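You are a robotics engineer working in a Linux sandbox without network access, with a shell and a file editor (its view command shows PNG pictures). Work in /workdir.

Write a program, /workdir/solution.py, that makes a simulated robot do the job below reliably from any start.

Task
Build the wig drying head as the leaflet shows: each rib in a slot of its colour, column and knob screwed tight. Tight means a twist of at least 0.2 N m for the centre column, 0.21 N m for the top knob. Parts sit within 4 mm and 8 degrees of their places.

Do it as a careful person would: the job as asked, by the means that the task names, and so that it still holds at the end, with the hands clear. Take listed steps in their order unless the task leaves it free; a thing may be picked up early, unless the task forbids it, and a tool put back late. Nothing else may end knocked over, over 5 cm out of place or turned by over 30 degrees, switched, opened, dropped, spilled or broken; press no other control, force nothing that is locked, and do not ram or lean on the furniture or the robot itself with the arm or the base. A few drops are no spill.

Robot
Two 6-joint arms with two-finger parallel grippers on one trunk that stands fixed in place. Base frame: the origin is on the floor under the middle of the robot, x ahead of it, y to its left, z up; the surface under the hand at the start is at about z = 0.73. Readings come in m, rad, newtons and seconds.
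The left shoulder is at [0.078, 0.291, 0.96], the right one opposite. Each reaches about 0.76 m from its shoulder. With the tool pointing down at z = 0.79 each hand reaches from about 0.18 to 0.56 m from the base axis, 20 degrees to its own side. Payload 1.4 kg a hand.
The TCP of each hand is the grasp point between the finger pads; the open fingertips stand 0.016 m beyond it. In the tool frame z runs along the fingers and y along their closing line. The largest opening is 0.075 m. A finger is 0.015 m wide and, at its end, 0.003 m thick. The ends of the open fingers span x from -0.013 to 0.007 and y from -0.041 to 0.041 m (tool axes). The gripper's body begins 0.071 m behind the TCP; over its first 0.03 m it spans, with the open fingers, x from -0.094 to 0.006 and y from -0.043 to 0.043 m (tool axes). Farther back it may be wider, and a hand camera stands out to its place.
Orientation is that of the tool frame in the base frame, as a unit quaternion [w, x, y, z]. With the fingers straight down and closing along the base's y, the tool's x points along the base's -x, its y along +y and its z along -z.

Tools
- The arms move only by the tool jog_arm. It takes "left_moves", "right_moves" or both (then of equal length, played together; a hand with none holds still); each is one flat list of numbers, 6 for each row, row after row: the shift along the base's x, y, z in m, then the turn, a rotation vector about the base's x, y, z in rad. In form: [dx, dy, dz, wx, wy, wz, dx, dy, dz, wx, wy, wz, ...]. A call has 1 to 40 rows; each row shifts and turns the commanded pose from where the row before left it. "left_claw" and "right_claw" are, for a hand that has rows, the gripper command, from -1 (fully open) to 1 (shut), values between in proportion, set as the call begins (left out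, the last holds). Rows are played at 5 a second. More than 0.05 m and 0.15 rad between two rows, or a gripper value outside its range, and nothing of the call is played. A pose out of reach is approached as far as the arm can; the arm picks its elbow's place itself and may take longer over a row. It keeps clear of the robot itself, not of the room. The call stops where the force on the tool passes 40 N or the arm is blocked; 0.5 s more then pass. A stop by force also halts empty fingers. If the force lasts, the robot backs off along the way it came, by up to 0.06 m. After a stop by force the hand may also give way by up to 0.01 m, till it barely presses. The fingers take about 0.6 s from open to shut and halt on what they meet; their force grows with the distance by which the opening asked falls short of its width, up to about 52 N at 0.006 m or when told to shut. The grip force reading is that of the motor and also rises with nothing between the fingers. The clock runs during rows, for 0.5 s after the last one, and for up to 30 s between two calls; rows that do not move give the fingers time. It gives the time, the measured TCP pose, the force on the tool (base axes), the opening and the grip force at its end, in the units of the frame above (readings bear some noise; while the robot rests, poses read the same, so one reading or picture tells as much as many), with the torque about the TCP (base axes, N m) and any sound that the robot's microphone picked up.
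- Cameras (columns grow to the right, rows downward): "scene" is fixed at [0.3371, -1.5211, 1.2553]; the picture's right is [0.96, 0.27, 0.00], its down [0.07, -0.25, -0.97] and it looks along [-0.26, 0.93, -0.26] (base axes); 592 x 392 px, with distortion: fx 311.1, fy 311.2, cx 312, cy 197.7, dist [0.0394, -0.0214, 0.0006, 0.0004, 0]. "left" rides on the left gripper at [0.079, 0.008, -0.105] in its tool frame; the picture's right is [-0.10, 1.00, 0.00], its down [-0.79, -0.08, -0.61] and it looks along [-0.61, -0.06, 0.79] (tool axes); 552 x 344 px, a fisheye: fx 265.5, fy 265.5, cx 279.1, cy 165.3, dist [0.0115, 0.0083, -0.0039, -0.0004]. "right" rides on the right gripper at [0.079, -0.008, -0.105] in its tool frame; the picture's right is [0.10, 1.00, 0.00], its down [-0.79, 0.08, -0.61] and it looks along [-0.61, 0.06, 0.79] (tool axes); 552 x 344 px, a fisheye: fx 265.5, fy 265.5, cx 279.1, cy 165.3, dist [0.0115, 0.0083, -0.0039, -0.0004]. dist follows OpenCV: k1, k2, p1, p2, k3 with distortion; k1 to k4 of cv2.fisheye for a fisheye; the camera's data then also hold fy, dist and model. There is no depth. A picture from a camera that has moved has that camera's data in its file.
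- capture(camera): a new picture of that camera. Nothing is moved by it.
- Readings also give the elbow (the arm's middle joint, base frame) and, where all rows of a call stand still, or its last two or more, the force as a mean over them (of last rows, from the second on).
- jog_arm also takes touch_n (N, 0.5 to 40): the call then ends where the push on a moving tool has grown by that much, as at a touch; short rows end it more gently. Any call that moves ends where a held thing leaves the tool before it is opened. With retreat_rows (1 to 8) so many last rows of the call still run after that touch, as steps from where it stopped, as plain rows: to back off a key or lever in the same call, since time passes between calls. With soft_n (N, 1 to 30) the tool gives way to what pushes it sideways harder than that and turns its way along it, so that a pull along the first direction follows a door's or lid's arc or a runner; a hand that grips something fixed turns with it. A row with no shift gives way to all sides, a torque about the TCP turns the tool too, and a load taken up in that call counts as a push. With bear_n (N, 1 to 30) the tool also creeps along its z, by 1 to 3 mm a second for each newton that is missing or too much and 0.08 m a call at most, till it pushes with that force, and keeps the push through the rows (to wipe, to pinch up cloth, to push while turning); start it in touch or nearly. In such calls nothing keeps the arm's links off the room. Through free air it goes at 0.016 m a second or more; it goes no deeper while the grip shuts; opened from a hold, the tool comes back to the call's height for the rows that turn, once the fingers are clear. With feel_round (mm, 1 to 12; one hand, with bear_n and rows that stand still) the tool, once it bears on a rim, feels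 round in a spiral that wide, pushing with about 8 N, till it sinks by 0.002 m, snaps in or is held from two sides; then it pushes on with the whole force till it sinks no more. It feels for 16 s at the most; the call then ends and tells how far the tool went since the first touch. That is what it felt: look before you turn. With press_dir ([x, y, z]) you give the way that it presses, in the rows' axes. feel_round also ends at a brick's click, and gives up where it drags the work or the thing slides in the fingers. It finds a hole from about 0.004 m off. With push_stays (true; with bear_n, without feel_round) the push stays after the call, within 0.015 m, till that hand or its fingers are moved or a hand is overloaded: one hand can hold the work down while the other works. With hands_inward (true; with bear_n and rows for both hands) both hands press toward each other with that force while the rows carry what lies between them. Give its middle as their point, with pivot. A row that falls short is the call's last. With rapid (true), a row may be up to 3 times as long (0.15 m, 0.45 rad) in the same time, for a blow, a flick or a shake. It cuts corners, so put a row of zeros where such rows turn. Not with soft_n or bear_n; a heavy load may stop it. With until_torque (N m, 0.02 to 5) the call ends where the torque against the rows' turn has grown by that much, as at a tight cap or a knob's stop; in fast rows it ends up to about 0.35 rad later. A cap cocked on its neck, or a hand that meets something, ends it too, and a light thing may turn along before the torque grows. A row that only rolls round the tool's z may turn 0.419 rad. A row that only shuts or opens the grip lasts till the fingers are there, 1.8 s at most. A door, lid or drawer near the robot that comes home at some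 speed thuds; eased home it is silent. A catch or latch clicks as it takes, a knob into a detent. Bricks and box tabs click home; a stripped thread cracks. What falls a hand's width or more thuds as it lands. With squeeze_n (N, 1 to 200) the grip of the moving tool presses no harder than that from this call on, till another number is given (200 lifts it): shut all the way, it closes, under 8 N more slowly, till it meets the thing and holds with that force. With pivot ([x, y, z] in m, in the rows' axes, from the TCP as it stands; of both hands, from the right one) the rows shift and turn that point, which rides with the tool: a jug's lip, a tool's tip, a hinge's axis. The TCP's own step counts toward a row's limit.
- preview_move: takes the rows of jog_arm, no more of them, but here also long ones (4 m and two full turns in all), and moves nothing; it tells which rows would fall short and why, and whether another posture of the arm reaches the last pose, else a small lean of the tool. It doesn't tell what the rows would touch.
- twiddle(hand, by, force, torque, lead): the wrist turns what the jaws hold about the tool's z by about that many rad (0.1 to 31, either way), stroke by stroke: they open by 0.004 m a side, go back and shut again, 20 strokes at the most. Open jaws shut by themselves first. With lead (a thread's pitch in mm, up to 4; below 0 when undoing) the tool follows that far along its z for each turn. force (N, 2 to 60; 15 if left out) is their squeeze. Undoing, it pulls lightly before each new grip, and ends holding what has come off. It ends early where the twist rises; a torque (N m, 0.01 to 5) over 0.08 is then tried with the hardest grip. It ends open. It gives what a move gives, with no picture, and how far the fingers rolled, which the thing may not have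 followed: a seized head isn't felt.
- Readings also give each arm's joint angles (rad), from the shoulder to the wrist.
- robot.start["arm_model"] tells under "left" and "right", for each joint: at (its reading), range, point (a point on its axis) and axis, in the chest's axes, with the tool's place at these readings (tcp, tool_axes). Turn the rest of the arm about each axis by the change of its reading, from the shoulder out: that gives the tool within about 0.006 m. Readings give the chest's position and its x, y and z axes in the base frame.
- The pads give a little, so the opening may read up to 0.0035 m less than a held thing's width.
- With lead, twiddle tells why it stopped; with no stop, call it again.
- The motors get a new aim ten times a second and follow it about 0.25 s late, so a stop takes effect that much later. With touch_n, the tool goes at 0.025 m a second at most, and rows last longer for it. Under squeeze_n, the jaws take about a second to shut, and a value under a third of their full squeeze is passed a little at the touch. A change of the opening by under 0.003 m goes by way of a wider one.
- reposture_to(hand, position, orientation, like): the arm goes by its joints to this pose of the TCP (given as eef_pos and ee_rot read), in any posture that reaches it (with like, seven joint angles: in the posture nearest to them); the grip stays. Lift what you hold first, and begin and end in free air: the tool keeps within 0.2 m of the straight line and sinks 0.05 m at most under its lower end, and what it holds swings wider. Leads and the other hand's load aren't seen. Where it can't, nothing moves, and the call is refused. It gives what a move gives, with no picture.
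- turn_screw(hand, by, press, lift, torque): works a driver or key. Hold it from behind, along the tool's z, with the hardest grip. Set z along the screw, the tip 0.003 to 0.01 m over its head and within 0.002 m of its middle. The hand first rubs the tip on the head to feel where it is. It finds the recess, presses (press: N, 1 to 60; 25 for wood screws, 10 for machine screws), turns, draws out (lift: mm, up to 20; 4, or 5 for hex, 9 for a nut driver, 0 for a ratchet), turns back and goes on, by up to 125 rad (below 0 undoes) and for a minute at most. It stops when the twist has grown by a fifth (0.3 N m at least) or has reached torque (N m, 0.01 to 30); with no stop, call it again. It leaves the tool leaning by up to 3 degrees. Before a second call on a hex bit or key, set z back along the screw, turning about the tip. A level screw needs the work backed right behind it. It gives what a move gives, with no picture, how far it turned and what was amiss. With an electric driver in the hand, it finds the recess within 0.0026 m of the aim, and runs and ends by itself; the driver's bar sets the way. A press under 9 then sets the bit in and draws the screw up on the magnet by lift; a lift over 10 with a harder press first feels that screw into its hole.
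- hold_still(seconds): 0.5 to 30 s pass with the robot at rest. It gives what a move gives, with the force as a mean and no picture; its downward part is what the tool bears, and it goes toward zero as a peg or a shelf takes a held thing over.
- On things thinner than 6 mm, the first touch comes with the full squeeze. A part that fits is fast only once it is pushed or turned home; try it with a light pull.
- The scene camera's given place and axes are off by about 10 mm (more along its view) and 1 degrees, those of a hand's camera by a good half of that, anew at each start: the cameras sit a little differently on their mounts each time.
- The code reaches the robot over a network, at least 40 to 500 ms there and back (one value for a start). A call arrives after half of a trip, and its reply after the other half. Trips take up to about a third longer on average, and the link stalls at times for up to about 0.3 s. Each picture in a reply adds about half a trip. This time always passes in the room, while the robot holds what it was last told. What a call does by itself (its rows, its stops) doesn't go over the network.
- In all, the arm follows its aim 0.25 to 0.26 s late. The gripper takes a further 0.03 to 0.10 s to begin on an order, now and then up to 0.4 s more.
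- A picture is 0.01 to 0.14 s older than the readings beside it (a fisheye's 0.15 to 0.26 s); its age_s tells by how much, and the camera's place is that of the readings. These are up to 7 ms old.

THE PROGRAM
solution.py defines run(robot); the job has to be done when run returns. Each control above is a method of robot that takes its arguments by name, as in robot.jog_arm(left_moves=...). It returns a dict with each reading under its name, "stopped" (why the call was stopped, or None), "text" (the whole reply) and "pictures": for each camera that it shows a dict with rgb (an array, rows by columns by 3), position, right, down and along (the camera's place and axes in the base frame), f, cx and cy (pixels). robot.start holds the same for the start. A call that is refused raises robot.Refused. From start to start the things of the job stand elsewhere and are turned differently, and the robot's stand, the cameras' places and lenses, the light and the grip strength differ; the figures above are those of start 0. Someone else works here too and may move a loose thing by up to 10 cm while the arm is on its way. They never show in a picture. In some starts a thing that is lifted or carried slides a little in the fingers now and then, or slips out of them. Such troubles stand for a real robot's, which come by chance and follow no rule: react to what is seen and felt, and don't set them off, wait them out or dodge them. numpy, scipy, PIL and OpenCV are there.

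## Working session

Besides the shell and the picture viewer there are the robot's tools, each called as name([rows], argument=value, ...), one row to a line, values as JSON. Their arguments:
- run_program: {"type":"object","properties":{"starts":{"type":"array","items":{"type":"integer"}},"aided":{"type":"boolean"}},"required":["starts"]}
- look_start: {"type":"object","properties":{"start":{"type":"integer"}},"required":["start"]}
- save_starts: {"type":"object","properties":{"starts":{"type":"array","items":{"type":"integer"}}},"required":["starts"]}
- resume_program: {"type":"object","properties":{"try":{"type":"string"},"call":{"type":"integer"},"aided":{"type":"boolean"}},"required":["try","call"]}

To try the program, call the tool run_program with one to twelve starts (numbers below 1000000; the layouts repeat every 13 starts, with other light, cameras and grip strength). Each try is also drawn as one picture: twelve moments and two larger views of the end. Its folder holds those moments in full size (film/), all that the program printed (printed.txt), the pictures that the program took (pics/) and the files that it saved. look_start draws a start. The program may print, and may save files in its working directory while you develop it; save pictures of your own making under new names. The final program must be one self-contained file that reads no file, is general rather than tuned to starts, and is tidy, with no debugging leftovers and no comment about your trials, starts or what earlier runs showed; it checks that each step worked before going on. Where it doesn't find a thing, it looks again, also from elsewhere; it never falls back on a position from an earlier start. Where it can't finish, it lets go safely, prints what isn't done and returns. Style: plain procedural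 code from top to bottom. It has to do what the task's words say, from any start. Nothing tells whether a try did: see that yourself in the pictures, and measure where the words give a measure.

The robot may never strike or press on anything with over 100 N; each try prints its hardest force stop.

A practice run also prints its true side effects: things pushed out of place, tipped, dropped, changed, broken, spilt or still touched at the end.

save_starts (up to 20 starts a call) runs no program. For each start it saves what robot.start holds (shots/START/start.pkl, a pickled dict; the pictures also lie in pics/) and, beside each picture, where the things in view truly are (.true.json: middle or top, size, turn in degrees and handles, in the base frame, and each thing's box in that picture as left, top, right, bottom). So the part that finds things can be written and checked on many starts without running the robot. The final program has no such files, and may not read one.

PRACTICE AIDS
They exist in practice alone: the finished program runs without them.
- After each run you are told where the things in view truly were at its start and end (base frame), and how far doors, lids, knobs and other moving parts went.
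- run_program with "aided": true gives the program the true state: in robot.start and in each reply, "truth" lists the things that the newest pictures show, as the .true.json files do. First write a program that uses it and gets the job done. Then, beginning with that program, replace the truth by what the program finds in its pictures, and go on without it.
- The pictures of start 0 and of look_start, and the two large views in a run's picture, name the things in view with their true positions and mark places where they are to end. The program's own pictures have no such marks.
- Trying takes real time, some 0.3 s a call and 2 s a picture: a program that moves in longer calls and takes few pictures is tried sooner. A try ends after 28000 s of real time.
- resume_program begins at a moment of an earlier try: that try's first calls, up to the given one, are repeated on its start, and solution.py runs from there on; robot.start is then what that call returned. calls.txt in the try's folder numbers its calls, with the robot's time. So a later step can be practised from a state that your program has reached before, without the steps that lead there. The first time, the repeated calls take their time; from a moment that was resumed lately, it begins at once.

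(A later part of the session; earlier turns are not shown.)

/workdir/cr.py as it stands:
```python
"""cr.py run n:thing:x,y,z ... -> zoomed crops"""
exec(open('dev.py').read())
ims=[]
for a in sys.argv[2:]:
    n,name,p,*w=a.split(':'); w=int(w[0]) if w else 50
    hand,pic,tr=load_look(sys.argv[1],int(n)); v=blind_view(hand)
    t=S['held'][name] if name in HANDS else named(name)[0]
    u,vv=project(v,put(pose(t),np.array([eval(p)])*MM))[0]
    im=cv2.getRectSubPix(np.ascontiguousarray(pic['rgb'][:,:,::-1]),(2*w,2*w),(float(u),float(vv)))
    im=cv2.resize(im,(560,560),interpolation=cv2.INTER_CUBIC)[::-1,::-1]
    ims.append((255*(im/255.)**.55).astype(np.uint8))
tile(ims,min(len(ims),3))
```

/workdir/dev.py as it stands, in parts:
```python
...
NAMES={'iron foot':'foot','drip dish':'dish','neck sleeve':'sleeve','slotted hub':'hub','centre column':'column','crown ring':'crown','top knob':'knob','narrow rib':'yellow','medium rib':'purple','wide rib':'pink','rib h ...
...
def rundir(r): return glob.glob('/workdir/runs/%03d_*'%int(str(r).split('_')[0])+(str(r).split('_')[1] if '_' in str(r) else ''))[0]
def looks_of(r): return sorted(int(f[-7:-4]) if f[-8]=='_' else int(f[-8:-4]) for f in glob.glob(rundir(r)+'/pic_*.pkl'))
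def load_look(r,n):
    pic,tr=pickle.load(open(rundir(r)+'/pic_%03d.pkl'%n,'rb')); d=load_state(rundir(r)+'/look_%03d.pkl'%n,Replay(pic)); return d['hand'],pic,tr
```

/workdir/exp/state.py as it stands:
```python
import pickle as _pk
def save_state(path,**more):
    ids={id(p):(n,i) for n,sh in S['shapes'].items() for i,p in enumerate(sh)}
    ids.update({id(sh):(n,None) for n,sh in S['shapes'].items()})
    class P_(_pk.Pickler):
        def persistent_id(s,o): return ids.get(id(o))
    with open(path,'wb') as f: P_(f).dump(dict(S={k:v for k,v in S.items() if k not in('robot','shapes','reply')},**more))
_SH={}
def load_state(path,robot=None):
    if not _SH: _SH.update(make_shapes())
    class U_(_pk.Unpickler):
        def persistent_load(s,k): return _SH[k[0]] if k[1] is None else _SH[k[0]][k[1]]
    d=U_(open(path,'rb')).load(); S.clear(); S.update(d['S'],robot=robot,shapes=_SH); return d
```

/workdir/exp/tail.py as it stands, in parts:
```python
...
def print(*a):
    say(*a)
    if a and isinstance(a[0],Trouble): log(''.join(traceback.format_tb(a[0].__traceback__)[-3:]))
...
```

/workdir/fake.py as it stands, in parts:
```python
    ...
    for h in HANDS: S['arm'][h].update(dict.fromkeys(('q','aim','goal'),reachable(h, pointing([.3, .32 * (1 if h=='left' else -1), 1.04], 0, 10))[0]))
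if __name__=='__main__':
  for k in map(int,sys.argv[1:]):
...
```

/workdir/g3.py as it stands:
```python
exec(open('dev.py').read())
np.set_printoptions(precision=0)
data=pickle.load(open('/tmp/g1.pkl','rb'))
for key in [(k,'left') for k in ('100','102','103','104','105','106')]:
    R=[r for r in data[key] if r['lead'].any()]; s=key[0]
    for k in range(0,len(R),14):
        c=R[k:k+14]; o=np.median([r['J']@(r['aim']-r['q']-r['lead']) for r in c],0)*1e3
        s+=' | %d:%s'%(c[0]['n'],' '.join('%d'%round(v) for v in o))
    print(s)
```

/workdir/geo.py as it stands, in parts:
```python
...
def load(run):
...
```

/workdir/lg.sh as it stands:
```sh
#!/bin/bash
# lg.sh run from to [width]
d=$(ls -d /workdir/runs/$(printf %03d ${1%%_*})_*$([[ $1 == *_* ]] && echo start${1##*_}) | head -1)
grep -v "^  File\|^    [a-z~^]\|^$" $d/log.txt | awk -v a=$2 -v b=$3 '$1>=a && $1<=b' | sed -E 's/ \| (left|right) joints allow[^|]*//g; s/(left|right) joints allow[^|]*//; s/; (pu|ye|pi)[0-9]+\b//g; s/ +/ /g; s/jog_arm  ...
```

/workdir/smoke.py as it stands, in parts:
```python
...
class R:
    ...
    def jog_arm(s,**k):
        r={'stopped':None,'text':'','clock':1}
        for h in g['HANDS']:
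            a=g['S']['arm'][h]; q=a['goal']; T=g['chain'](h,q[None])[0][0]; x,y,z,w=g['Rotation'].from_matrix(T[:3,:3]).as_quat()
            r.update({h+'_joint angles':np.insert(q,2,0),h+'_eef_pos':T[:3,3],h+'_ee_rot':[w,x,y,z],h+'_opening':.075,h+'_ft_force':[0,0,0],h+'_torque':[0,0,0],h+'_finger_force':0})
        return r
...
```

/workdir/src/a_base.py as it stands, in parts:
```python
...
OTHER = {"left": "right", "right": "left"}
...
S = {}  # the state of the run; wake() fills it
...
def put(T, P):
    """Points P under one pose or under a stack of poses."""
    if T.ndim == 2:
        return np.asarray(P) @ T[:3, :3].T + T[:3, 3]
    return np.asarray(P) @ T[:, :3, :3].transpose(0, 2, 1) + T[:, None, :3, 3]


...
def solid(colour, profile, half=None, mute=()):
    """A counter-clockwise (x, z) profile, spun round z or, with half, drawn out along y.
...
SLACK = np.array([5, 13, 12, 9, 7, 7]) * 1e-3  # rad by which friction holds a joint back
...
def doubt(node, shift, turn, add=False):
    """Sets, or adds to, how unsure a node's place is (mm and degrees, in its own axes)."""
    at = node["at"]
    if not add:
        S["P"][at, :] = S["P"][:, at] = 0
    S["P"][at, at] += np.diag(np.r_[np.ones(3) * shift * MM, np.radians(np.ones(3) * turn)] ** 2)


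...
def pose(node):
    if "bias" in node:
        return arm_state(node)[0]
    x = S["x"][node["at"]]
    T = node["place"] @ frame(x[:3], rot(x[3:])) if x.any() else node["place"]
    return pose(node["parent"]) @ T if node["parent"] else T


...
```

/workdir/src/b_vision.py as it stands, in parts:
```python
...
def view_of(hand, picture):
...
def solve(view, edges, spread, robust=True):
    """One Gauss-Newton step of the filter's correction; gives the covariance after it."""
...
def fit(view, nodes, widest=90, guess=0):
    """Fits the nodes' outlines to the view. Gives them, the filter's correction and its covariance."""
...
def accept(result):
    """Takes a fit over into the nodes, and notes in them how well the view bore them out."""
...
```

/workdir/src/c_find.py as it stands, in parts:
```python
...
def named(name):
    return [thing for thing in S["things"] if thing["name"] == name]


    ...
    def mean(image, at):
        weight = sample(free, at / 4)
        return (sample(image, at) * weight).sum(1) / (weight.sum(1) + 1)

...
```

```bash
cd /workdir; cat src/c_find.py; cat dev.py | cut -c1-200; cat ov.py
```

```text
# ---------------------------------------------------------------- finding the parts

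LOOSE = ("foot", "dish", "hub", "holder", "holder", "column", "crown", "sleeve", "knob")
ANYWHERE = ((.45, .05), .5)  # the middle and radius of the area within the hands' reach


def named(name):
    return [thing for thing in S["things"] if thing["name"] == name]


def new_thing(name, parent, place, shift=0, turn=0):
    return new_node(parent, place, shift, turn, name=name, shape=S["shapes"][name], support=None, proof=[],
                    play=(1, 3), area=ANYWHERE, known=False, read=False, seated=False, failed=[])


def without(things, thing):
    return [t for t in things if t is not thing]


def spot(view, name, height, centre, radius):
    """Places at a height where the view shows something of a part's colour and size, best first."""
    piece = S["shapes"][name][0]
    like = cv2.GaussianBlur(likeness(view, piece["colour"]), (0, 0), 1)
    corners = piece["corners"][ConvexHull(piece["corners"]).vertices]
    steps = np.arange(-radius, radius, max(.003, corners[:, 0].max() / 7))
    places = np.stack(np.meshgrid(steps, steps, 0), -1).reshape(-1, 3)
    places = places[norm(places, axis=1) < radius] + [centre[0], centre[1], height]
    uv = project(view, places + UP * corners[:, 2].mean())
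    near = norm(places - view["eye"][:3, 3], axis=1) < .6
    places = places[near & in_picture(view, uv) & (sample(cv2.dilate(like, np.ones((9, 9))), uv) > .6)]
    pixels = np.stack(np.meshgrid(*[np.arange(0, n, 4.) for n in view["size"]]), -1)
    free = shows(view, view["eye"][:3, 3] + .19 * rays(view, pixels.reshape(-1, 2)), obstacles_to_sight([]))
    free = cv2.erode(free.reshape(pixels.shape[:2]).astype(np.float32), np.ones((2, 2)))
    if name == "holder":
        free *= 1 - cv2.dilate(np.max([likeness(view, colour) for colour in BULGE], 0), np.ones((5, 5)))[::4, ::4]
    ways = np.array([(np.cos(a), np.sin(a)) for a in np.arange(16) * np.pi / 8])

    def mean(image, at):
        weight = sample(free, at / 4)
        return (sample(image, at) * weight).sum(1) / (weight.sum(1) + 1)

    found = []
    for yaw in (range(0, 180, 12) if piece["half"] else [0]) if len(places) else ():
        uv = project(view, places[:, None] + put(level(yaw=yaw), corners))
        rim = np.take_along_axis(uv, np.argmax(uv @ ways.T, 1)[..., None], 1)
        rim = np.concatenate([rim, (rim + np.roll(rim, 1, 1)) / 2], 1)
        middle = uv.mean(1, keepdims=True)
        inner = np.concatenate([middle + (rim - middle) * share for share in (.45, .85)], 1)
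        outer = rim + (rim - middle) * .1 + unit(rim - middle) * 4
        score = mean(like, inner) - 1.6 * mean(like, outer) - .6 * (1 - mean(likeness(view, "table"), outer))
        found += zip(score * np.minimum(1, sample(free, outer / 4).mean(1) / .6), places, [yaw] * len(places))
    best = []
    for score, place, yaw in sorted(found, key=lambda f: -f[0]):
        if score < .1 or len(best) == 3:
            break
        if all(norm(place - T[:3, 3]) > .05 for T in best):
            best.append(level(*place, yaw))
    return best


def overlaps(thing):
    middle = put(pose(thing), thing["shape"][0]["corners"].mean(0))
    return any(distance(t["shape"][0], put(inv(pose(t)), middle * [1, 1, 0] + UP * (TABLE + .002))) < .012
               for t in S["things"] if t["parent"] is S["table"] and t is not thing)


def turn_by_marks(view, hub, thing):
    """Turns the hub's model, or that of the thing that carries it, so that the marks lie on their colours."""
    spots = np.array([(r, y, 12) for r in (43, 50, 57) for y in (-6, 6)]) * MM

    def score(yaw):
        return sum(sample(likeness(view, colour), project(view, put(pose(hub) @ level(yaw=yaw + 45 * k), spots))).sum()
                   for k, colour in enumerate(SLOT_COLOURS))

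    thing["place"] = thing["place"] @ level(yaw=max(range(-90, 90, 2), key=score))


def claim(view, thing):
    """Puts a missing thing's model at the spotted place that the view bears out best, if any."""
    last, trials = thing["place"], []
    family = [thing] + [t for t in S["things"] if t["seated"] and rides_on(t, thing)]
    top = max((t for t in family if t is thing or t["name"] in ("dish", "hub")), key=lambda t: pose(t)[2, 3])
    S["things"].append(thing)
    for T in spot(view, top["name"], TABLE + pose(top)[2, 3] - pose(thing)[2, 3], *thing["area"]):
        yaw = yaw_of(last)
        if thing["name"] == "holder":
            yaw = yaw_of(T) + 180 * round((yaw - yaw_of(T)) / 180)
        attach(thing, S["table"], level(T[0, 3], T[1, 3], 0, yaw), [60, 60, 0], [0, 0, 10])
        if top["name"] == "hub":
            turn_by_marks(view, top, thing)
        if not overlaps(thing) and in_sight(view, thing) > .6:
            result = fit(view, family, widest=15)
            trials += [(backing(result["edges"], thing) - leak(view, edge), thing["place"], result)
                       for edge in result["edges"] if edge["node"] is top]
    worth, place, result = max(trials, key=lambda trial: trial[0], default=(0, None, None))
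    if worth > .45:
        thing.update(place=place, proof=[view["eye"][:3, 3]])
        accept(result)
        S["missing"] = without(S["missing"], thing)
    else:
        thing["place"] = last
        S["things"].pop()


def read_holder(view, holder):
    """Adds the ribs that stand in a holder, if the view tells their colours and the way they face."""
    readings = []
    for yaw in (0, 180):
        solids, ribs = obstacles_to_sight(), []
        slots = [level(0, y * MM, 6 * MM, yaw) @ level(-4 * MM) for y in (-67.5, -22.5, 22.5, 67.5)]
        for slot in sorted(slots, key=lambda T: norm((pose(holder) @ T - view["eye"])[:3, 3])):
            probe, scores = dict(parent=holder, place=slot, at=holder["at"]), []
            for colour in BULGE:
                edge = outline(view, probe, S["shapes"][colour], solids + [(pose(probe), S["shapes"][colour][0])])
                scores.append((match_roughly(view, edge, 1.5)["score"] * min(1, edge["weight"].sum() / 40), colour))
            (second, _), (best, colour) = sorted(scores)[1:]
            ribs.append((best - max(second, 0), colour, slot))
            solids.append((pose(probe), S["shapes"][colour][0]))
        readings.append((sum(rib[0] for rib in ribs), ribs))
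    (worse, _), (better, ribs) = sorted(readings, key=lambda r: r[0])
    if better > worse + .3 and min(rib[0] for rib in ribs) > .15:
        S["things"] += [new_thing(colour, holder, slot, .4, 1) for _, colour, slot in ribs]
        holder["read"] = True


def discover(view):
    """Adds the missing things that the view shows."""
    known, before = len(S["things"]), S["P"].copy()
    for thing in S["missing"]:
        claim(view, thing)
    for _ in range(2 * (len(S["things"]) > known)):  # once more all together, counting the view only once
        S["P"] = before.copy()
        for thing in S["things"][known:]:
            doubt(thing, [60, 60, 0], [0, 0, 10])
        accept(fit(view, S["things"], widest=6))
    for holder in named("holder"):
        if not holder["read"] and (holder["support"] or 0) > .45:
            read_holder(view, holder)


def lose(thing):
    """Takes a thing off the table's model, to be looked for: near its place, if that was known for sure."""
    if not any(t is thing for t in S["things"]):
        return
    sure = thing["known"]
    S["things"] = [t for t in S["things"] if t is not thing and (sure or not rides_on(t, thing))]
    S["missing"].append(thing)
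    thing.update(area=(pose(thing)[:2, 3], .14) if sure else ANYWHERE, proof=[], support=None,
                 read=sure and thing["read"] and thing["name"] == "holder")


def look(hand):
    """Takes a picture, corrects the filter by it and keeps count of the things on the table."""
    view = view_of(hand, S["robot"].capture(camera=hand)["pictures"][hand])
    if S["tool"][hand].get("support") is None:
        find_fingers(view)
    loose = [t for t in S["things"] if t["parent"] is S["table"]]
    for thing in loose:
        doubt(thing, [.15, .15, 0], [0, 0, .1], add=True)
    view["edges"] = believe(view)
    eye = view["eye"][:3, 3]
    for thing in loose:
        worth = backing(view["edges"], thing)
        if worth is None or norm(pose(thing)[:3, 3] - eye) > .55 or in_sight(view, thing) < .6:
            continue
        new = len(thing["proof"]) < 2
        worth -= new * sum(leak(view, edge) for edge in view["edges"] if edge["node"] is thing)
        if worth < (.45 if new else .25):
            lose(thing)
        elif worth > .5 and new and norm(eye - thing["proof"][0]) > .06:
            thing["proof"].append(eye)
            thing["known"] = True
    discover(view)
    return view


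def read_post(views):
    """Finds how the foot's flat post is turned, from views that the filter has already taken in."""
    foot, post = named("foot")[0], S["shapes"]["post"]

    def score(yaw):
        probe, total = dict(parent=foot, place=level(yaw=yaw), at=foot["at"]), 0
        for view in views:
            edge = outline(view, probe, post, view["solids"])
            match(view, edge, 2.5)
            miss = ((project(view, put(pose(probe), edge["P"])) - edge["hit"]) * edge["normal"]).sum(1)
            worth = edge["weight"] * edge["good"]
            total += max(np.sum(worth * np.exp(-((miss - shift * edge["normal"] @ edge["normal"][0]) / .5) ** 2))
                         for shift in np.arange(-1, 1.1, .25)) / edge["weight"].sum() ** .5 if len(miss) else 0
        return total

    foot["place"] = foot["place"] @ level(yaw=max(range(0, 180, 3), key=score))
    doubt(foot, [1, 1, 0], [0, 0, 2.5])
    foot.update(shape=[foot["shape"][0], post[0], foot["shape"][2]], read=True)
"""offline helpers: exec the sources into this namespace"""
import glob, pickle, json, time, sys, os
os.environ.setdefault('OMP_NUM_THREADS','1'); os.environ.setdefault('OPENBLAS_NUM_THREADS','1')
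for _f in sorted(glob.glob('/workdir/src/[a-y]_*.py')):
    exec(compile(open(_f).read(), _f, 'exec'))
np.set_printoptions(precision=2, suppress=True, linewidth=170)
NAMES={'iron foot':'foot','drip dish':'dish','neck sleeve':'sleeve','slotted hub':'hub','centre column':'column','crown ring':'crown','top knob':'knob','narrow rib':'yellow','medium rib':'purple','wid
def truth_pose(t):
    n=NAMES[t['name']]; T=level(*t['centre'][:2],t['foot_top_z'][0],t['yaw']+(90 if n=='holder' else 0))
    if n in BULGE: T=T@level((-BULGE[n]/2-1.45)*MM)
    return n,T
def truth_of(start):
    best=[]
    for f in glob.glob(f'/workdir/shots/{start}/pics/*.true.json'):
        for t in json.load(open(f))['things']:
            if not any(b['name']==t['name'] and b['centre']==t['centre'] for b in best): best.append(t)
    return [truth_pose(t) for t in best]
class Stub:
    class Refused(Exception): pass
    def __init__(s,start): s.start=start
def draw(rgb,view,edges=None,scale=2,text='',flip=True):
    im=cv2.resize(np.ascontiguousarray(rgb[:,:,::-1]),None,fx=scale,fy=scale,interpolation=cv2.INTER_CUBIC)
    im=(255*(im/255.)**.75).astype(np.uint8)
    if edges is None:
        solids=obstacles_to_sight()
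        edges=[outline(view,t,t['shape'],solids) for t in S['things']]+[outline(view,S['tool'][view['hand']],gripper_shape(S['arm'][view['hand']]['opening'])[0],solids[:1])]
    labels=[]
    for e in edges:
        if not len(e['P']): continue
        uv=project(view,put(pose(e['node']),e['P']))
        ok=(np.abs(e['miss'])<1)&(e['good']>.3) if 'miss' in e else np.ones(len(uv),bool)
        for p,o in zip((uv+.5)*scale-.5,ok):
            cv2.circle(im,(int(p[0]*16),int(p[1]*16)),12,(0,255,0) if o else (0,0,255),-1,cv2.LINE_AA,4)
        s=e['node'].get('support')
        if s is not None: labels.append((uv.mean(0)*scale,'%s %.2f'%(e['node'].get('name','')[:4],s)))
    if flip: im=np.ascontiguousarray(im[::-1,::-1])
    for p,l in labels:
        if flip: p=np.array(im.shape[1::-1])-p
        cv2.putText(im,l,(int(p[0])-20,int(p[1])),0,.4,(255,255,0),1,cv2.LINE_AA)
    cv2.putText(im,text,(5,16),0,.55,(0,255,255),1,cv2.LINE_AA)
    return im
def tile(ims,cols,path='/workdir/v/a.png'):
    h=max(i.shape[0] for i in ims); w=max(i.shape[1] for i in ims)
    c=np.zeros(((len(ims)+cols-1)//cols*h,cols*w,3),np.uint8)
    for k,i in enumerate(ims): c[(k//cols)*h:(k//cols)*h+i.shape[0],(k%cols)*w:(k%cols)*w+i.shape[1]]=i
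    cv2.imwrite(path,c)
def take(reply):
    for h in HANDS:
        if h+'_joint angles' in reply:
            q=np.array(reply[h+'_joint angles'])[JOINTS]
            if np.abs(q-S['arm'][h]['q']).max()>.003: doubt(S['tool'][h],1.5,.25,add=True)
            S['arm'][h].update(q=q,opening=reply[h+'_opening'])
def add_truth(items,shift=3,turn=2):
    for n,T in items:
        t=new_node(S['table'],inv(pose(S['table']))@T,[shift,shift,0],[0,0,turn],name=n,shape=S['shapes'][n]); S['things'].append(t)
exec(open('/workdir/exp/state.py').read())
class Replay:
    def __init__(s,pic): s.pic=pic
    def capture(s,camera): return {'pictures':{camera:s.pic}}
def rundir(r): return glob.glob('/workdir/runs/%03d_*'%int(str(r).split('_')[0])+(str(r).split('_')[1] if '_' in str(r) else ''))[0]
def looks_of(r): return sorted(int(f[-7:-4]) if f[-8]=='_' else int(f[-8:-4]) for f in glob.glob(rundir(r)+'/pic_*.pkl'))
def load_look(r,n):
    pic,tr=pickle.load(open(rundir(r)+'/pic_%03d.pkl'%n,'rb')); d=load_state(rundir(r)+'/look_%03d.pkl'%n,Replay(pic)); return d['hand'],pic,tr
import sys,cv2,numpy as np,glob
run=glob.glob('/workdir/runs/%03d_*'%int(sys.argv[1].split('_')[0])+(sys.argv[1].split('_')[1] if '_' in sys.argv[1] else ''))[0]
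ims=[cv2.imread('%s/o_%03d.jpg'%(run,int(k))) for k in sys.argv[2:]]
sc=1 if len(ims)<=2 else .85 if len(ims)<=4 else .6
ims=[cv2.resize(i,None,fx=sc,fy=sc,interpolation=cv2.INTER_AREA) for i in ims]
cols=1 if len(ims)<=2 else 2 if len(ims)<=4 else 3
h,w=ims[0].shape[:2]; c=np.zeros(((len(ims)+cols-1)//cols*h,cols*w,3),np.uint8)
for k,i in enumerate(ims): c[k//cols*h:k//cols*h+h,k%cols*w:k%cols*w+w]=i
cv2.imwrite('/workdir/v/a.png',c)
```

```bash
cd /workdir; python3 cr.py 31_107 516:knob:0,0,5:35 517:knob:0,0,9:45 508:knob:0,0,9:45 2>&1 | tail -3; ./lg.sh 31_107 498 513 400 | sed -E 's/; (hold|crow|dish|slee|colu|foot|hub|purp|pink|yell) [0-9]+( e\[[^]]*\])?//g' | cut -c1-110
```

```text
                ~~~~~~~~~^^^^^^^^^^^^^^^^^^^^
  File "<string>", line 63, in load_look
FileNotFoundError: [Errno 2] No such file or directory: '/workdir/runs/031_start107/pic_508.pkl'
 498 1080 l 5 [314.8 333.6 984.4] F [-1.2 0.1 -1.9] op 75.2 
 499 1080 look l fing 77; knob 84 e[0 1 0]
 499 1080 > install knob
 499 1080 > pick left knob
 500 1089 l 17 [306. 386.8 790.9] F [ 0.6 -0.6 1. ] op 46.2 
 501 1089 look l fing 75; knob 55 e[ 0 -0 0]
 502 1091 l 2 [304.1 395. 767.7] F [0.2 0.2 1.6] op 46.2 
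 503 1091 look l fing 79; knob 49 e[0 0 0]
 504 1093 l 2 [303.1 398.5 747.6] F [ 0.7 -1. 1. ] op 46.2 
 505 1093 l 1 [308. 401.3 748.3] F [-2.9 -0.4 1.7] op 46.2 
 506 1094 l 1 [306.7 401. 748.3] F [ 0.5 0.2 -0.5] op 46.2 
 507 1095 l 1 [306.3 400.9 748.8] F [2.6 0.6 0.3] op 28.5 
 508 1096 l 1 [306.5 400.4 748.7] F [-2.9 0.5 1. ] op 28.5 
 509 1097 l 3 [310.3 402.4 775.1] F [-0.1 0.2 -2.1] op 29.5 
 509 1097 > mount left knob
 509 1097 > rest right
 510 1100 r 9 [ 298. -321.8 1041.2] F [ 1.6 -0.7 0.7] op 75.0 
 511 1104 l 18 [324.1 34.3 986.8] F [ 2.8 -2. 1.8] op 28.7 
 511 1104 > watch right knob column
 512 1113 r 11 [ 285.6 -60.5 1049.7] F [2.2 0. 2.9] op 75.0 
 513 1113 look r fing 91; knob 83 e[-3 1 1]
```

```bash
cd /workdir; python3 cr.py 31_107 516:knob:0,0,5:35 517:knob:0,0,9:45 503:knob:0,0,9:45 2>&1 | tail -3
```

```text
(no output)
```

View /workdir/v/a.png

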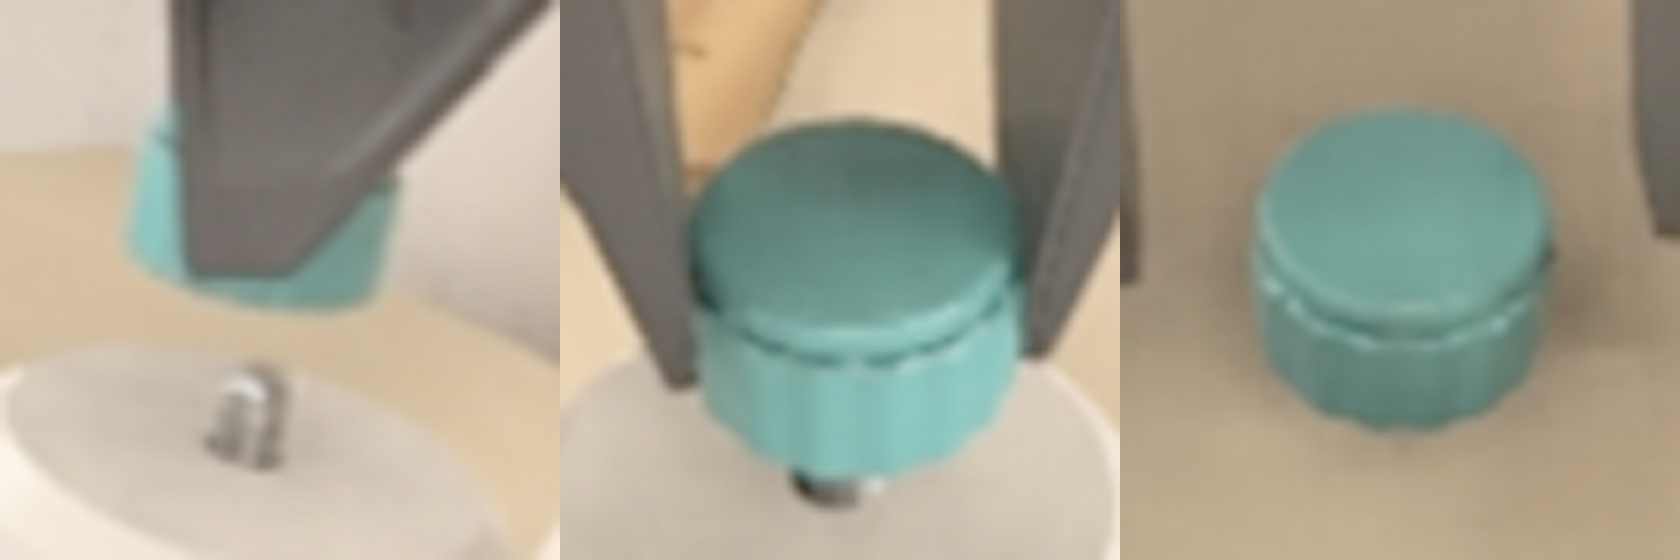

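```bash
cd /workdir; cat > k1.py <<'E'
exec(open('dev.py').read())
np.set_printoptions(precision=1)
cases=[('31_107',516,517),('31_107',524,525),('31_107',532,533),('31_101',762,763),('31_101',759,760),('31_103',495,496)]
L=looks_of('31_106'); 
def rel(tr,t,b):
    u=[u for u in tr if NAMES.get(u['name'])=='knob'][0]; c=[u for u in tr if NAMES.get(u['name'])=='crown'][0]
    return ((put(pose(t),[0,0,.009])-put(pose(b),[0,0,.0064]))-(np.array(u['centre'])-c['centre']))*1e3,u['size']
cases+=[('31_106',a,b) for a,b in zip(L,L[1:]) if b==a+1 and 730<a<745]
def trial(prof,mute,verbose=False):
    tot=0;E=[]
    for r,a,b in cases:
        pb=pickle.load(open(rundir(r)+'/pic_%03d.pkl'%b,'rb'))[0]
        h,pa,tr=load_look(r,a)
        k=named('knob')[0]; k['shape']=[solid('teal',prof,mute=mute)]
        va,vb=view_of(h,pa),view_of(OTHER[h],pb)
        doubt(k,3,4,add=True); P0=S['P'].copy(); w=0
        for rep in range(2):
            S['P']=P0.copy(); w=[]
            for v in (va,vb):
                res=fit(v,[S['tool'][v['hand']]]+S['things']); accept(res)
        for v in (va,vb):
            S['P']=S['P']*1e-4
            res=fit(v,[k]); e=res['edges'][0]; w.append(e['support']); tot+=res['worth']
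        d,size=rel(tr,k,named('crown')[0]); E.append(d)
        if verbose: print(r,a,d,np.array(w)*100,size)
    return tot,np.mean(E,0),np.sqrt((np.array(E)**2).mean(0))
if __name__=='__main__':
    print(trial([(0,0),(15,0),(15,18),(0,18)],(),True))
    print(trial([(0,0),(14.8,0),(14.8,14),(14,14),(14,17.7),(0,17.7)],(2,),True))
E
python3 k1.py
```

```text
31_107 516 [ 0.5 -0.1  1.2] [88.1 49. ] [0.03, 0.03, 0.018]
31_107 524 [0.3 0.7 1.6] [85.7 51.6] [0.03, 0.03, 0.018]
31_107 532 [ 0.3 -0.4  1.3] [88.1 54.7] [0.03, 0.03, 0.018]
31_101 762 [-0.1 -1.8  1.3] [100.  45.] [0.03, 0.03, 0.018]
31_101 759 [-0.8 -2.   1.5] [97.5 41.7] [0.03, 0.03, 0.018]
31_103 495 [ 0.5 -1.1  1.5] [96.4 41.6] [0.03, 0.03, 0.018]
31_106 735 [-0.3  1.8  0.5] [84.8 56.6] [0.03, 0.03, 0.018]
31_106 738 [0.1 1.5 0.4] [85.3 57.6] [0.03, 0.03, 0.018]
(np.float64(41.313208507567886), array([ 0.1, -0.2,  1.2]), array([0.4, 1.3, 1.2]))
31_107 516 [ 0.4 -0.   0.8] [95.  61.7] [0.03, 0.03, 0.018]
31_107 524 [0.3 0.7 1.1] [93.6 88.9] [0.03, 0.03, 0.018]
31_107 532 [ 0.3 -0.2  0.9] [85.6 89.5] [0.03, 0.03, 0.018]
31_101 762 [ 0.8 -0.3  1. ] [95.1 55. ] [0.03, 0.03, 0.018]
31_101 759 [-0.5 -0.7  1.4] [100.   52.5] [0.03, 0.03, 0.018]
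31_103 495 [0.4 0.8 1.2] [94.  75.8] [0.03, 0.03, 0.018]
31_106 735 [0.3 0.6 1.2] [85.5 91.4] [0.03, 0.03, 0.018]
31_106 738 [0.5 0.2 1.3] [86.7 96.1] [0.03, 0.03, 0.018]
(np.float64(48.294080388747524), array([0.3, 0.1, 1.1]), array([0.5, 0.5, 1.1]))
```

```bash
cd /workdir; cat > k2.py <<'E'
exec(open('k1.py').read().split("if __name__")[0])
from multiprocessing import Pool
def f(p):
    rb,hb,rc,hc,ch=p
    prof=[(0,0),(rb,0),(rb,hb),(rc,hb),(rc,hc-ch),(rc-ch,hc),(0,hc)] if ch else [(0,0),(rb,0),(rb,hb),(rc,hb),(rc,hc),(0,hc)]
    return p,trial(prof,(2,))
ps=[(rb,hb,rc,hc,0) for rb in (14.6,14.9) for hb in (13.5,) for rc in (13.2,13.6,14) for hc in (16.6,17.2,17.8)]
with Pool(os.cpu_count()) as P:
    for p,r in P.map(f,ps): print(p,'%.1f'%r[0],r[1],r[2])
E
nproc; time python3 k2.py
```

```text
2
(14.6, 13.5, 13.2, 16.6, 0) 44.1 [0.4 0.2 1.4] [0.7 0.4 1.4]
(14.6, 13.5, 13.2, 17.2, 0) 47.5 [0.4 0.1 1.3] [0.5 0.4 1.3]
(14.6, 13.5, 13.2, 17.8, 0) 49.5 [0.3 0.2 1.1] [0.4 0.4 1.1]
(14.6, 13.5, 13.6, 16.6, 0) 45.9 [0.4 0.2 1.4] [0.6 0.4 1.4]
(14.6, 13.5, 13.6, 17.2, 0) 49.8 [0.3 0.2 1.3] [0.4 0.4 1.3]
(14.6, 13.5, 13.6, 17.8, 0) 50.4 [0.2 0.2 1. ] [0.4 0.4 1.1]
(14.6, 13.5, 14, 16.6, 0) 47.4 [ 0.3 -0.   1.3] [0.5 0.4 1.4]
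(14.6, 13.5, 14, 17.2, 0) 49.5 [0.3 0.  1.2] [0.5 0.5 1.2]
(14.6, 13.5, 14, 17.8, 0) 47.7 [0.3 0.1 1. ] [0.4 0.5 1. ]
(14.9, 13.5, 13.2, 16.6, 0) 46.6 [0.4 0.2 1.6] [0.5 0.5 1.6]
(14.9, 13.5, 13.2, 17.2, 0) 50.2 [0.4 0.2 1.4] [0.4 0.5 1.4]
(14.9, 13.5, 13.2, 17.8, 0) 50.2 [0.3 0.2 1.2] [0.4 0.5 1.2]
(14.9, 13.5, 13.6, 16.6, 0) 49.1 [0.4 0.1 1.5] [0.4 0.5 1.5]
(14.9, 13.5, 13.6, 17.2, 0) 52.2 [0.3 0.2 1.4] [0.4 0.4 1.4]
(14.9, 13.5, 13.6, 17.8, 0) 49.7 [0.3 0.2 1.2] [0.5 0.5 1.2]
(14.9, 13.5, 14, 16.6, 0) 49.7 [ 0.3 -0.1  1.5] [0.5 0.5 1.5]
(14.9, 13.5, 14, 17.2, 0) 50.0 [0.3 0.  1.3] [0.5 0.5 1.3]
(14.9, 13.5, 14, 17.8, 0) 46.2 [0.3 0.2 1.1] [0.5 0.5 1.1]
real	3m12.927s
user	6m12.620s
sys	0m0.692s
```

```bash
cd /workdir; ls runs/031_start104 | grep -v "^o_\|^look_\|^pic_\|^ck_" ; sed -n 18,24p runs/031_start104/calls.txt | cut -c1-420; python3 g3.py | cut -c1-700
```

```text
calls.txt
end.pkl
film
film.png
log.txt
pics
printed.txt
solution.py
18 45.1 s capture
19 52.0 s jog_arm
20 52.3 s capture
21 54.0 s jog_arm
22 54.3 s capture
23 56.1 s jog_arm
24 57.1 s jog_arm
100 | 2:1 0 2 0 -5 1 | 64:2 0 0 -3 0 1 | 179:3 7 -2 -2 -2 0 | 256:2 5 -2 -3 -2 0 | 346:5 4 -3 -2 -2 0 | 420:6 3 -4 -4 -2 -2 | 507:6 2 -2 -2 -3 -1 | 589:5 2 -2 -2 -3 1 | 669:5 3 -1 1 -2 0
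102 | 2:0 -1 0 -3 -2 -3 | 70:1 -1 0 -3 -4 0 | 219:3 -3 1 -7 -3 -7 | 312:3 -3 -1 -15 5 1 | 396:3 -3 -3 -12 10 2 | 478:4 -4 -5 -11 9 0 | 556:4 -6 -6 -13 10 1 | 638:3 -8 -6 -13 11 1 | 720:1 -8 -5 -13 14 1 | 801:0 -7 -6 -10 16 9
103 | 3:1 0 1 -1 -3 -1 | 60:0 0 0 -3 -1 0 | 214:1 0 -1 -3 -8 1 | 316:-1 0 -1 -2 -1 1 | 393:0 -1 -1 1 -2 0 | 485:-1 0 -1 1 0 -1 | 591:-2 4 2 -8 7 -12 | 663:1 3 2 -2 13 -15
104 | 2:0 0 1 -3 -4 -1 | 62:2 0 0 -5 -2 0 | 184:8 5 -1 -4 -1 4 | 275:8 5 0 -7 1 4 | 413:8 5 1 -7 2 5 | 539:7 6 2 -7 -1 5 | 672:7 5 3 0 -2 3
105 | 2:0 0 1 -1 -2 1 | 67:2 -1 2 -3 1 3 | 202:3 -1 2 -5 0 5 | 295:3 -2 1 0 -1 5 | 370:3 -3 1 -1 1 7 | 454:5 -3 2 -2 1 7 | 536:5 -4 2 -4 -4 6 | 627:5 -3 3 -5 -5 5
106 | 3:2 0 2 -2 -1 -3 | 67:3 1 1 2 4 -6 | 182:2 2 2 3 -4 0 | 293:2 2 2 11 0 1 | 389:2 2 3 0 -9 -3 | 467:2 1 3 0 6 -6 | 552:2 1 1 -3 9 -8 | 645:2 2 0 -1 3 -6 | 738:1 2 -2 2 -1 -7
```

```bash
cd /workdir; grep -h -B3 -A3 "out of reach" runs/031_start104/log.txt | grep -v "^  File\|^    [a-z~^]\|^$\|look" | sed -E 's/ +/ /g; s/(left|right) joints allow[^|]*//' | cut -c1-330 | head -24; grep -c "hand out of reach" runs/031_*/log.txt
```

```text
 158 373 standing [-0.2 -0.1 1.7] lean 0.1
 159 378 jog_arm l 16 [321.4 31.2 916.6] F [ 1.9 -0.9 0.3] op 47.3 
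 160 384 jog_arm l 19 [320.1 35.1 916.5] F [ 3.4 -4.1 1.3] op 24.4 Tz 0.42 g 20 
 161 385 jog_arm l 10 [320.5 35.3 916.1] F [ 0.2 0.5 -0.1] op 46.1 left hand out of reach, approached as far as the arm can: row 1 (row 1: the arm can't take that pose from this posture; short by 0.0 m and 0.052 rad) | 
 162 386 jog_arm l 2 [320.5 35.2 916.1] F [-0.6 -0.1 0.7] op 46.1 Tz -0.01 g 0 
 163 388 jog_arm l 3 [316.1 37.1 955.7] F [-0.3 1.9 -1.5] op 46.1 
 164 388 the left hand was stopped: out of reach
 164 388 File "solution.py", line 1855, in stroke
--
 164 388 > take_stock
 164 388 > screw_home column
--
 169 404 jog_arm l 3 [318.1 35.6 918.4] F [-4. 2.1 -1.8] op 46.1 
 170 410 jog_arm l 19 [321.3 34.8 919.3] F [ 5.5 -4.1 2.5] op 24.5 Tz 0.34 g 20 
 171 412 jog_arm l 10 [321.9 35.3 918.9] F [ 0.5 -0.1 0.6] op 46.2 left hand out of reach, approached as far as the arm can: row 1 (row 1: the arm can't take that pose from this posture; short by 0.0 m and 0.052 rad) | 
 172 413 jog_arm l 2 [321.9 35.3 918.9] F [ 0.5 -0.1 0.1] op 46.2 Tz -0.02 g 0 
 173 414 jog_arm l 3 [312.3 33.6 953.4] F [ 0.3 0.5 -1.5] op 46.2 
 174 414 the left hand was stopped: out of reach
 174 414 File "solution.py", line 1855, in stroke
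--
 174 414 > take_stock
 174 414 > screw_home column
--
 179 432 jog_arm l 3 [313.5 29.4 913.8] F [-3.4 2.2 -1.6] op 46.2 
runs/031_start100/log.txt:5
runs/031_start101/log.txt:0
runs/031_start102/log.txt:1
runs/031_start103/log.txt:1
runs/031_start104/log.txt:4
runs/031_start105/log.txt:0
runs/031_start106/log.txt:3
runs/031_start107/log.txt:0
```

```bash
cd /workdir; cat > solution.py <<'E'
import numpy as np
from scipy.spatial.transform import Rotation as R
def run(robot):
    def show(tag,r):
        w,x,y,z=r['left_ee_rot']; rv=(R.from_quat([x,y,z,w])*R.from_rotvec([0,np.pi,0]).inv()).as_rotvec()
        print(tag,np.round(np.array(r['left_eef_pos'])*1e3,1),np.round(rv*1e3),r['stopped'],[l[:200] for l in r['text'].split('\n') if 'reach' in l])
    def settle(tag):
        show(tag,robot.jog_arm(left_moves=[0,.03,0,0,0,.1]+[0]*12+[0,-.03,0,0,0,-.1]+[0]*12))
    settle('start')
    for k in range(6): robot.jog_arm(left_moves=[0,.00004,0,0,0,.00004]*40)
    settle('tiny: 9.6 each')
    for k in range(2): robot.jog_arm(left_moves=[0,.0004,0,0,0,.0004]*40)
    settle('small: 32 each')
    for k in range(4): robot.jog_arm(left_moves=([.04,.02,-.01,0,0,0]+[-.04,-.02,.01,0,0,0])*20)
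    settle('zigzag')
    for k in range(4): robot.jog_arm(left_moves=([0,0,0,.05,.1,.08]+[0,0,0,-.05,-.1,-.08])*20)
    settle('zigzag turn')
    for k in range(4): robot.jog_arm(left_moves=([.04,.02,-.01,.05,.1,.08]*3+[-.04,-.02,.01,-.05,-.1,-.08]*3)*6)
    settle('both')
    show('up',robot.jog_arm(left_moves=[0,0,.02,0,0,0]*10))
    show('down',robot.jog_arm(left_moves=[0,0,-.02,0,0,0]*5))
    settle('after')
E
```

```text
(no output)
```

run_program(starts=[0], aided=true)

```text
start 0: the program ran to its end; ended at 159 s after 29 calls; force stops 0; side effects: none; picture: runs/032_start0/film.png
truly, at the start (base frame, m): iron foot middle [0.476, 0.07, 0.786], turned -19.0 degrees; drip dish middle [0.254, 0.158, 0.739], turned -55.0 degrees; neck sleeve middle [0.234, 0.305, 0.75], turned -81.0 degrees; slotted hub middle [0.471, -0.155, 0.743], turned -39.0 degrees; narrow rib middle [0.359, 0.293, 0.8], turned 20.0 degrees; medium rib middle [0.332, 0.379, 0.8], turned 20.0 degrees; wide rib middle [0.352, 0.339, 0.8], turned 20.0 degrees; medium rib middle [0.379, 0.252, 0.8], turned 20.0 degrees; narrow rib middle [0.721, -0.094, 0.8], turned 43.0 degrees; medium rib middle [0.693, -0.058, 0.8], turned 43.0 degrees; wide rib middle [0.789, -0.153, 0.8], turned 43.0 degrees; medium rib middle [0.755, -0.124, 0.8], turned 43.0 degrees; crown ring middle [0.66, -0.273, 0.736], turned -22.0 degrees; centre column middle [0.519, -0.297, 0.791], turned -68.0 degrees; top knob middle [0.177, 0.419, 0.739], turned -21.0 degrees; rib holder middle [0.358, 0.317, 0.739], turned -70.0 degrees
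truly, at the end (base frame, m): iron foot middle [0.476, 0.07, 0.786], turned -19.0 degrees; drip dish middle [0.254, 0.158, 0.739], turned -55.0 degrees; neck sleeve middle [0.234, 0.305, 0.75], turned -81.0 degrees; slotted hub middle [0.471, -0.155, 0.743], turned -39.0 degrees; narrow rib middle [0.359, 0.293, 0.8], turned 20.0 degrees; medium rib middle [0.332, 0.379, 0.8], turned 20.0 degrees; wide rib middle [0.352, 0.339, 0.8], turned 20.0 degrees; medium rib middle [0.379, 0.252, 0.8], turned 20.0 degrees; narrow rib middle [0.721, -0.094, 0.8], turned 43.0 degrees; medium rib middle [0.693, -0.058, 0.8], turned 43.0 degrees; wide rib middle [0.789, -0.153, 0.8], turned 43.0 degrees; medium rib middle [0.755, -0.124, 0.8], turned 43.0 degrees; crown ring middle [0.66, -0.273, 0.736], turned -22.0 degrees; centre column middle [0.519, -0.297, 0.791], turned -68.0 degrees; top knob middle [0.177, 0.419, 0.739], turned -21.0 degrees; rib holder middle [0.358, 0.317, 0.739], turned -70.0 degrees
start [298.9 150.2 997.6] [ 2. -8. -2.] None []
tiny: 9.6 each [297.7 150.9 998.8] [  0. -12.  -2.] None []
small: 32 each [297.4 184.2 996. ] [ 4. -2. 30.] None []
zigzag [296.7 182.8 996.4] [ 2. -8. 24.] None []
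zigzag turn [296.  182.6 996.8] [ 2. -6. 26.] None []
both [359.6 213.  977.9] [ 72. 130. 154.] None []
up [359.5 213.1 977.9] [ 72. 130. 154.] None ['left hand out of reach, approached as far as the arm can: row 1 (row 1: joint 4 at its end (1 is at the shoulder); short by 0.018 m and 0.0 rad)']
down [362.3 212.5 882.8] [ 68. 122. 156.] None []
after [359.1 213.9 879.5] [ 70. 130. 154.] None []
```

```bash
cd /workdir; cat g1.py | head -40; cat > g4.py <<'E'
exec(open('dev.py').read())
np.set_printoptions(precision=1)
data=pickle.load(open('/tmp/g1.pkl','rb'))
for g,gl in ((0,0),(.15,.15),(.3,.3),(.5,.5),(.7,.7),(.3,.6),(.5,.3),(.6,.4)):
    E=[];F=[]
    for key,R in data.items():
        o=np.zeros(6); last=None
        for r in R:
            if not r['lead'].any(): continue
            m=r['J']@(r['aim']-r['q']-r['lead'])
            mv=np.abs(r['q']-last).max() if last is not None else 1
            if mv>1e-3: (E if mv<.25 else F).append((m-o)*1e3); o=o+(g if mv<.25 else gl)*(m-o)
            last=r['q']
    print(g,gl,len(E),np.sqrt((np.array(E)**2).mean(0)),len(F),np.sqrt((np.array(F)**2).mean(0)))
E
python3 g4.py
```

```text
exec(open('dev.py').read())
data={}
for d in sorted(glob.glob('runs/031_*')):
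    stops=[int(l.split()[0])for l in open(d+'/log.txt') if 'jog_arm' in l and ('out of reach' in l or 'stopped' in l)]
    stoph=[l.split()[3] for l in open(d+'/log.txt') if 'jog_arm' in l and ('out of reach' in l or 'stopped' in l)]
    last={}
    for f in sorted(glob.glob(d+'/look_*.pkl')):
        n=int(f[-7:-4]); load_state(f)
        for h in HANDS:
            a=S['arm'][h]
            if h in last and np.abs(last[h]-a['aim']).max()<1e-9: continue
            last[h]=a['aim']
            T,p,ax=chain(h,a['q'][None]); held=S['held'][h]
            free=held is None or standing_free(held) if False else True
            if held is not None and the('foot') if named('foot') else False:
                b=named(MOUNTS[held['name']].base) if held['name'] in MOUNTS else []
                if b and held['name'] in MOUNTS and pose(held)[2,3]-pose(b[0])[2,3]<(MOUNTS[held['name']].seat+MOUNTS[held['name']].touch)*MM: continue
            data.setdefault((d[-3:],h),[]).append(dict(n=n,q=a['q'],aim=a['aim'],goal=a['goal'],lead=a['lead'],trim=a['trim'],T=T[0],p=p[0],ax=ax[0],J=jacobian(T,p,ax)[0],held=held and held['name'],ep=sum(s<n and hh==h[0] for s,hh in zip(stops,stoph))))
pickle.dump(data,open('/tmp/g1.pkl','wb'))
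0 0 526 [3.  3.1 2.9 7.5 7.5 4.7] 698 [3.2 2.3 2.3 6.  6.3 4.5]
0.15 0.15 526 [1.3 1.2 1.7 5.1 5.7 3.8] 698 [1.7 1.4 2.  5.3 6.1 3.7]
0.3 0.3 526 [1.2 1.1 1.7 5.  5.6 3.8] 698 [1.7 1.4 2.  5.5 6.3 3.7]
0.5 0.5 526 [1.2 1.2 1.8 5.1 5.8 4. ] 698 [1.7 1.4 2.1 5.8 6.7 3.9]
0.7 0.7 526 [1.3 1.3 1.9 5.4 6.2 4.3] 698 [1.7 1.5 2.3 6.1 7.1 4.2]
0.3 0.6 526 [1.2 1.2 1.8 5.  5.7 3.8] 698 [1.7 1.5 2.2 5.8 6.8 4. ]
0.5 0.3 526 [1.2 1.2 1.8 5.3 5.8 4. ] 698 [1.7 1.4 2.1 5.6 6.4 3.8]
0.6 0.4 526 [1.2 1.2 1.8 5.3 5.9 4.1] 698 [1.7 1.4 2.1 5.7 6.6 3.9]
```

```bash
cd /workdir; cat > g4.py <<'E'
exec(open('dev.py').read())
np.set_printoptions(precision=1)
data=pickle.load(open('/tmp/g1.pkl','rb'))
for g,gs in ((.3,0),(.3,.05),(.3,.1),(.2,.1),(.3,.2)):
    E=[];F=[];JJ=[]
    for key,R in data.items():
        o=np.zeros(6); last=None; sl=SLACK.copy()
        for r in R:
            if not r['lead'].any(): continue
            s=np.sign(r['lead'])
            m=r['J']@(r['aim']-r['q']-s*sl)
            mv=np.abs(r['q']-last).max() if last is not None else 1
            if mv>1e-3:
                e=m-o; (E if mv<.25 else F).append(e*1e3); ej=np.linalg.solve(r['J'],e); JJ.append(ej*1e3)
                o=o+g*e; sl=sl+gs*s*ej.clip(-.01,.01)
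            last=r['q']
        if gs==.05: print(key,sl*1e3)
    print(g,gs,len(E),np.sqrt((np.array(E)**2).mean(0)),len(F),np.sqrt((np.array(F)**2).mean(0)),np.sqrt((np.array(JJ)**2).mean(0)))
E
python3 g4.py
```

```text
0.3 0 526 [1.2 1.1 1.7 5.  5.6 3.8] 698 [1.7 1.4 2.  5.5 6.3 3.7] [3.8 5.9 8.2 7.8 5.1 5.4]
('100', 'left') [ 4.6 14.9 11.   7.7  6.6  5.9]
('100', 'right') [ 3.9 12.2 10.5  9.9  7.6  6. ]
('101', 'left') [ 5.7 13.8 11.7 11.4  8.3  5.5]
('101', 'right') [ 4.1 10.5 11.3 10.9  7.5  6.9]
('102', 'left') [ 3.9 14.9 10.5  7.6  7.9  7.4]
('102', 'right') [ 4.  11.3  9.   9.7  6.6  7.1]
('103', 'left') [ 7.1 11.5  9.7  6.8  9.4  4.4]
('103', 'right') [ 4.  11.5 12.4  8.4  7.6  6.4]
('104', 'left') [ 3.8 14.  10.8  6.9  7.7  4.7]
('104', 'right') [ 3.2 13.   9.2  8.1  7.1  7.8]
('105', 'left') [ 4.6 13.8 12.1  7.   7.9  5.9]
('105', 'right') [ 3.8 12.2 10.1  9.9  7.7  6.4]
('106', 'left') [ 6.  13.9 10.5  8.1  5.2  5.5]
('106', 'right') [ 3.6 12.1  9.1  6.4  7.   5. ]
('107', 'left') [ 3.7 13.3 10.7  7.2  7.8  5.5]
('107', 'right') [ 2.8 13.4  9.1  9.5  9.   6.8]
0.3 0.05 526 [1.1 1.  1.5 4.9 5.1 3.7] 698 [1.5 1.3 1.8 5.3 6.  3.6] [3.6 5.9 7.9 7.7 5.1 5.2]
0.3 0.1 526 [1.1 1.  1.6 4.9 5.2 3.9] 698 [1.5 1.3 1.8 5.4 6.  3.7] [3.6 5.9 7.9 7.7 5.1 5.3]
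0.2 0.1 526 [1.1 1.  1.6 4.9 5.2 3.9] 698 [1.6 1.3 1.8 5.3 5.9 3.6] [3.8 5.9 8.  7.7 5.  5.4]
0.3 0.2 526 [1.1 1.1 1.7 5.1 5.4 4.2] 698 [1.6 1.3 1.9 5.6 6.1 3.9] [3.7 6.  8.1 7.8 5.2 5.5]
```

```bash
cd /workdir; for s in 100 101 102 103 104 105 106 107; do ./lg.sh 31_$s 100 190 200 | awk '/thread_in .* column/{f=1} /check_seat/{f=0} f' | grep "want\|push_home" -A1 | grep "want\|standing" | sed -E "s/^ [0-9]+ [0-9]+ //; s/lean//; s/standing/S/; s/want/w/" | tr '\n' '|' | cut -c1-900; echo; done
```

```text
S [0.3 1.7 4.3]  0.3|

S [-2.9 -0.7 12. ]  0.4|S [-0.6 0.2 4.2]  0.3|

S [-0. 0.1 12.7]  0.6|S [-1. -0.5 5.1]  0.3|

S [-5.6 2.2 13. ]  0.6|S [-1.9 -0.9 12.6]  0.4|S [-2. 1. 12.1]  0.4|w [ 3.5 -0.5 19.1] is [ 1.4 -0.5 17.8]  8.0|w [ 3.5 -0.5 10.6] is [ 2.1 -0.2 12.5]  7.5|w [-1.5 -0.5 9.1] is [ 1.1 -2.4 12.3]  6.8|w [ 0. -0.5 6.1] is [ 1.3 -2.2 11.6]  0.8|S [ 1.3 -2.2 11.6]  0.8|S [0.7 1.5 5.5]  0.4|

S [-0.4 1. 11.9]  0.7|S [-0.5 1.1 4.1]  0.3|

S [0.1 2.4 4.7]  0.7|

S [-0.5 0.2 11.2]  0.4|S [-1.1 -0.4 4.4]  0.5|

S [0.5 2.3 4.5]  0.5|
```

```bash
cd /workdir; ./lg.sh 31_107 558 600 130 | grep -v "look [lr]" | head -24; ls runs/031_start107/ck_5*; cat exp/state.py
```

```text
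 558 1192 l 26 [317.9 43.1 972.3] F [-2.3 3.5 1.2] op 28.4 
 558 1192 > push_home left knob
 558 1192 standing [-2.8 1.3 7.2] lean 0.5
 559 1193 l 2 [317.5 43.1 972.6] F [ 4.5 -1.4 5.9] op 28.4 
 559 1193 standing [-2.6 1.3 7.6] lean 0.6
 560 1193 standing [-6. -2.7 13.3] lean 0.1
 560 1193 > lift_out left knob
 561 1195 l 1 [318.3 43.7 972.8] F [-2.5 2.5 -2.7] op 28.4 
 561 1195 standing [-6.8 -2.2 13.6] lean 0.1
 562 1196 l 1 [320.2 43. 979.9] F [-2.5 2.4 -3. ] op 28.4 
 562 1196 the knob does not go in
 562 1196 File "solution.py", line 1782, in mount
 562 1196 > take_stock
 562 1196 > install knob
 562 1196 no way to take the knob to its place
 562 1196 File "solution.py", line 2057, in g
 562 1196 > take_stock
 562 1196 > install knob
 562 1196 no way to take the knob to its place
 562 1196 File "solution.py", line 2057, in g
 562 1196 > take_stock
 562 1196 > install knob
 562 1196 no way to take the knob to its place
 562 1196 File "solution.py", line 2057, in g
runs/031_start107/ck_509.pkl
runs/031_start107/ck_562.pkl
import pickle as _pk
def save_state(path,**more):
    ids={id(p):(n,i) for n,sh in S['shapes'].items() for i,p in enumerate(sh)}
    ids.update({id(sh):(n,None) for n,sh in S['shapes'].items()})
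    class P_(_pk.Pickler):
        def persistent_id(s,o): return ids.get(id(o))
    with open(path,'wb') as f: P_(f).dump(dict(S={k:v for k,v in S.items() if k not in('robot','shapes','reply')},**more))
_SH={}
def load_state(path,robot=None):
    if not _SH: _SH.update(make_shapes())
    class U_(_pk.Unpickler):
        def persistent_load(s,k): return _SH[k[0]] if k[1] is None else _SH[k[0]][k[1]]
    d=U_(open(path,'rb')).load(); S.clear(); S.update(d['S'],robot=robot,shapes=_SH); return d
```

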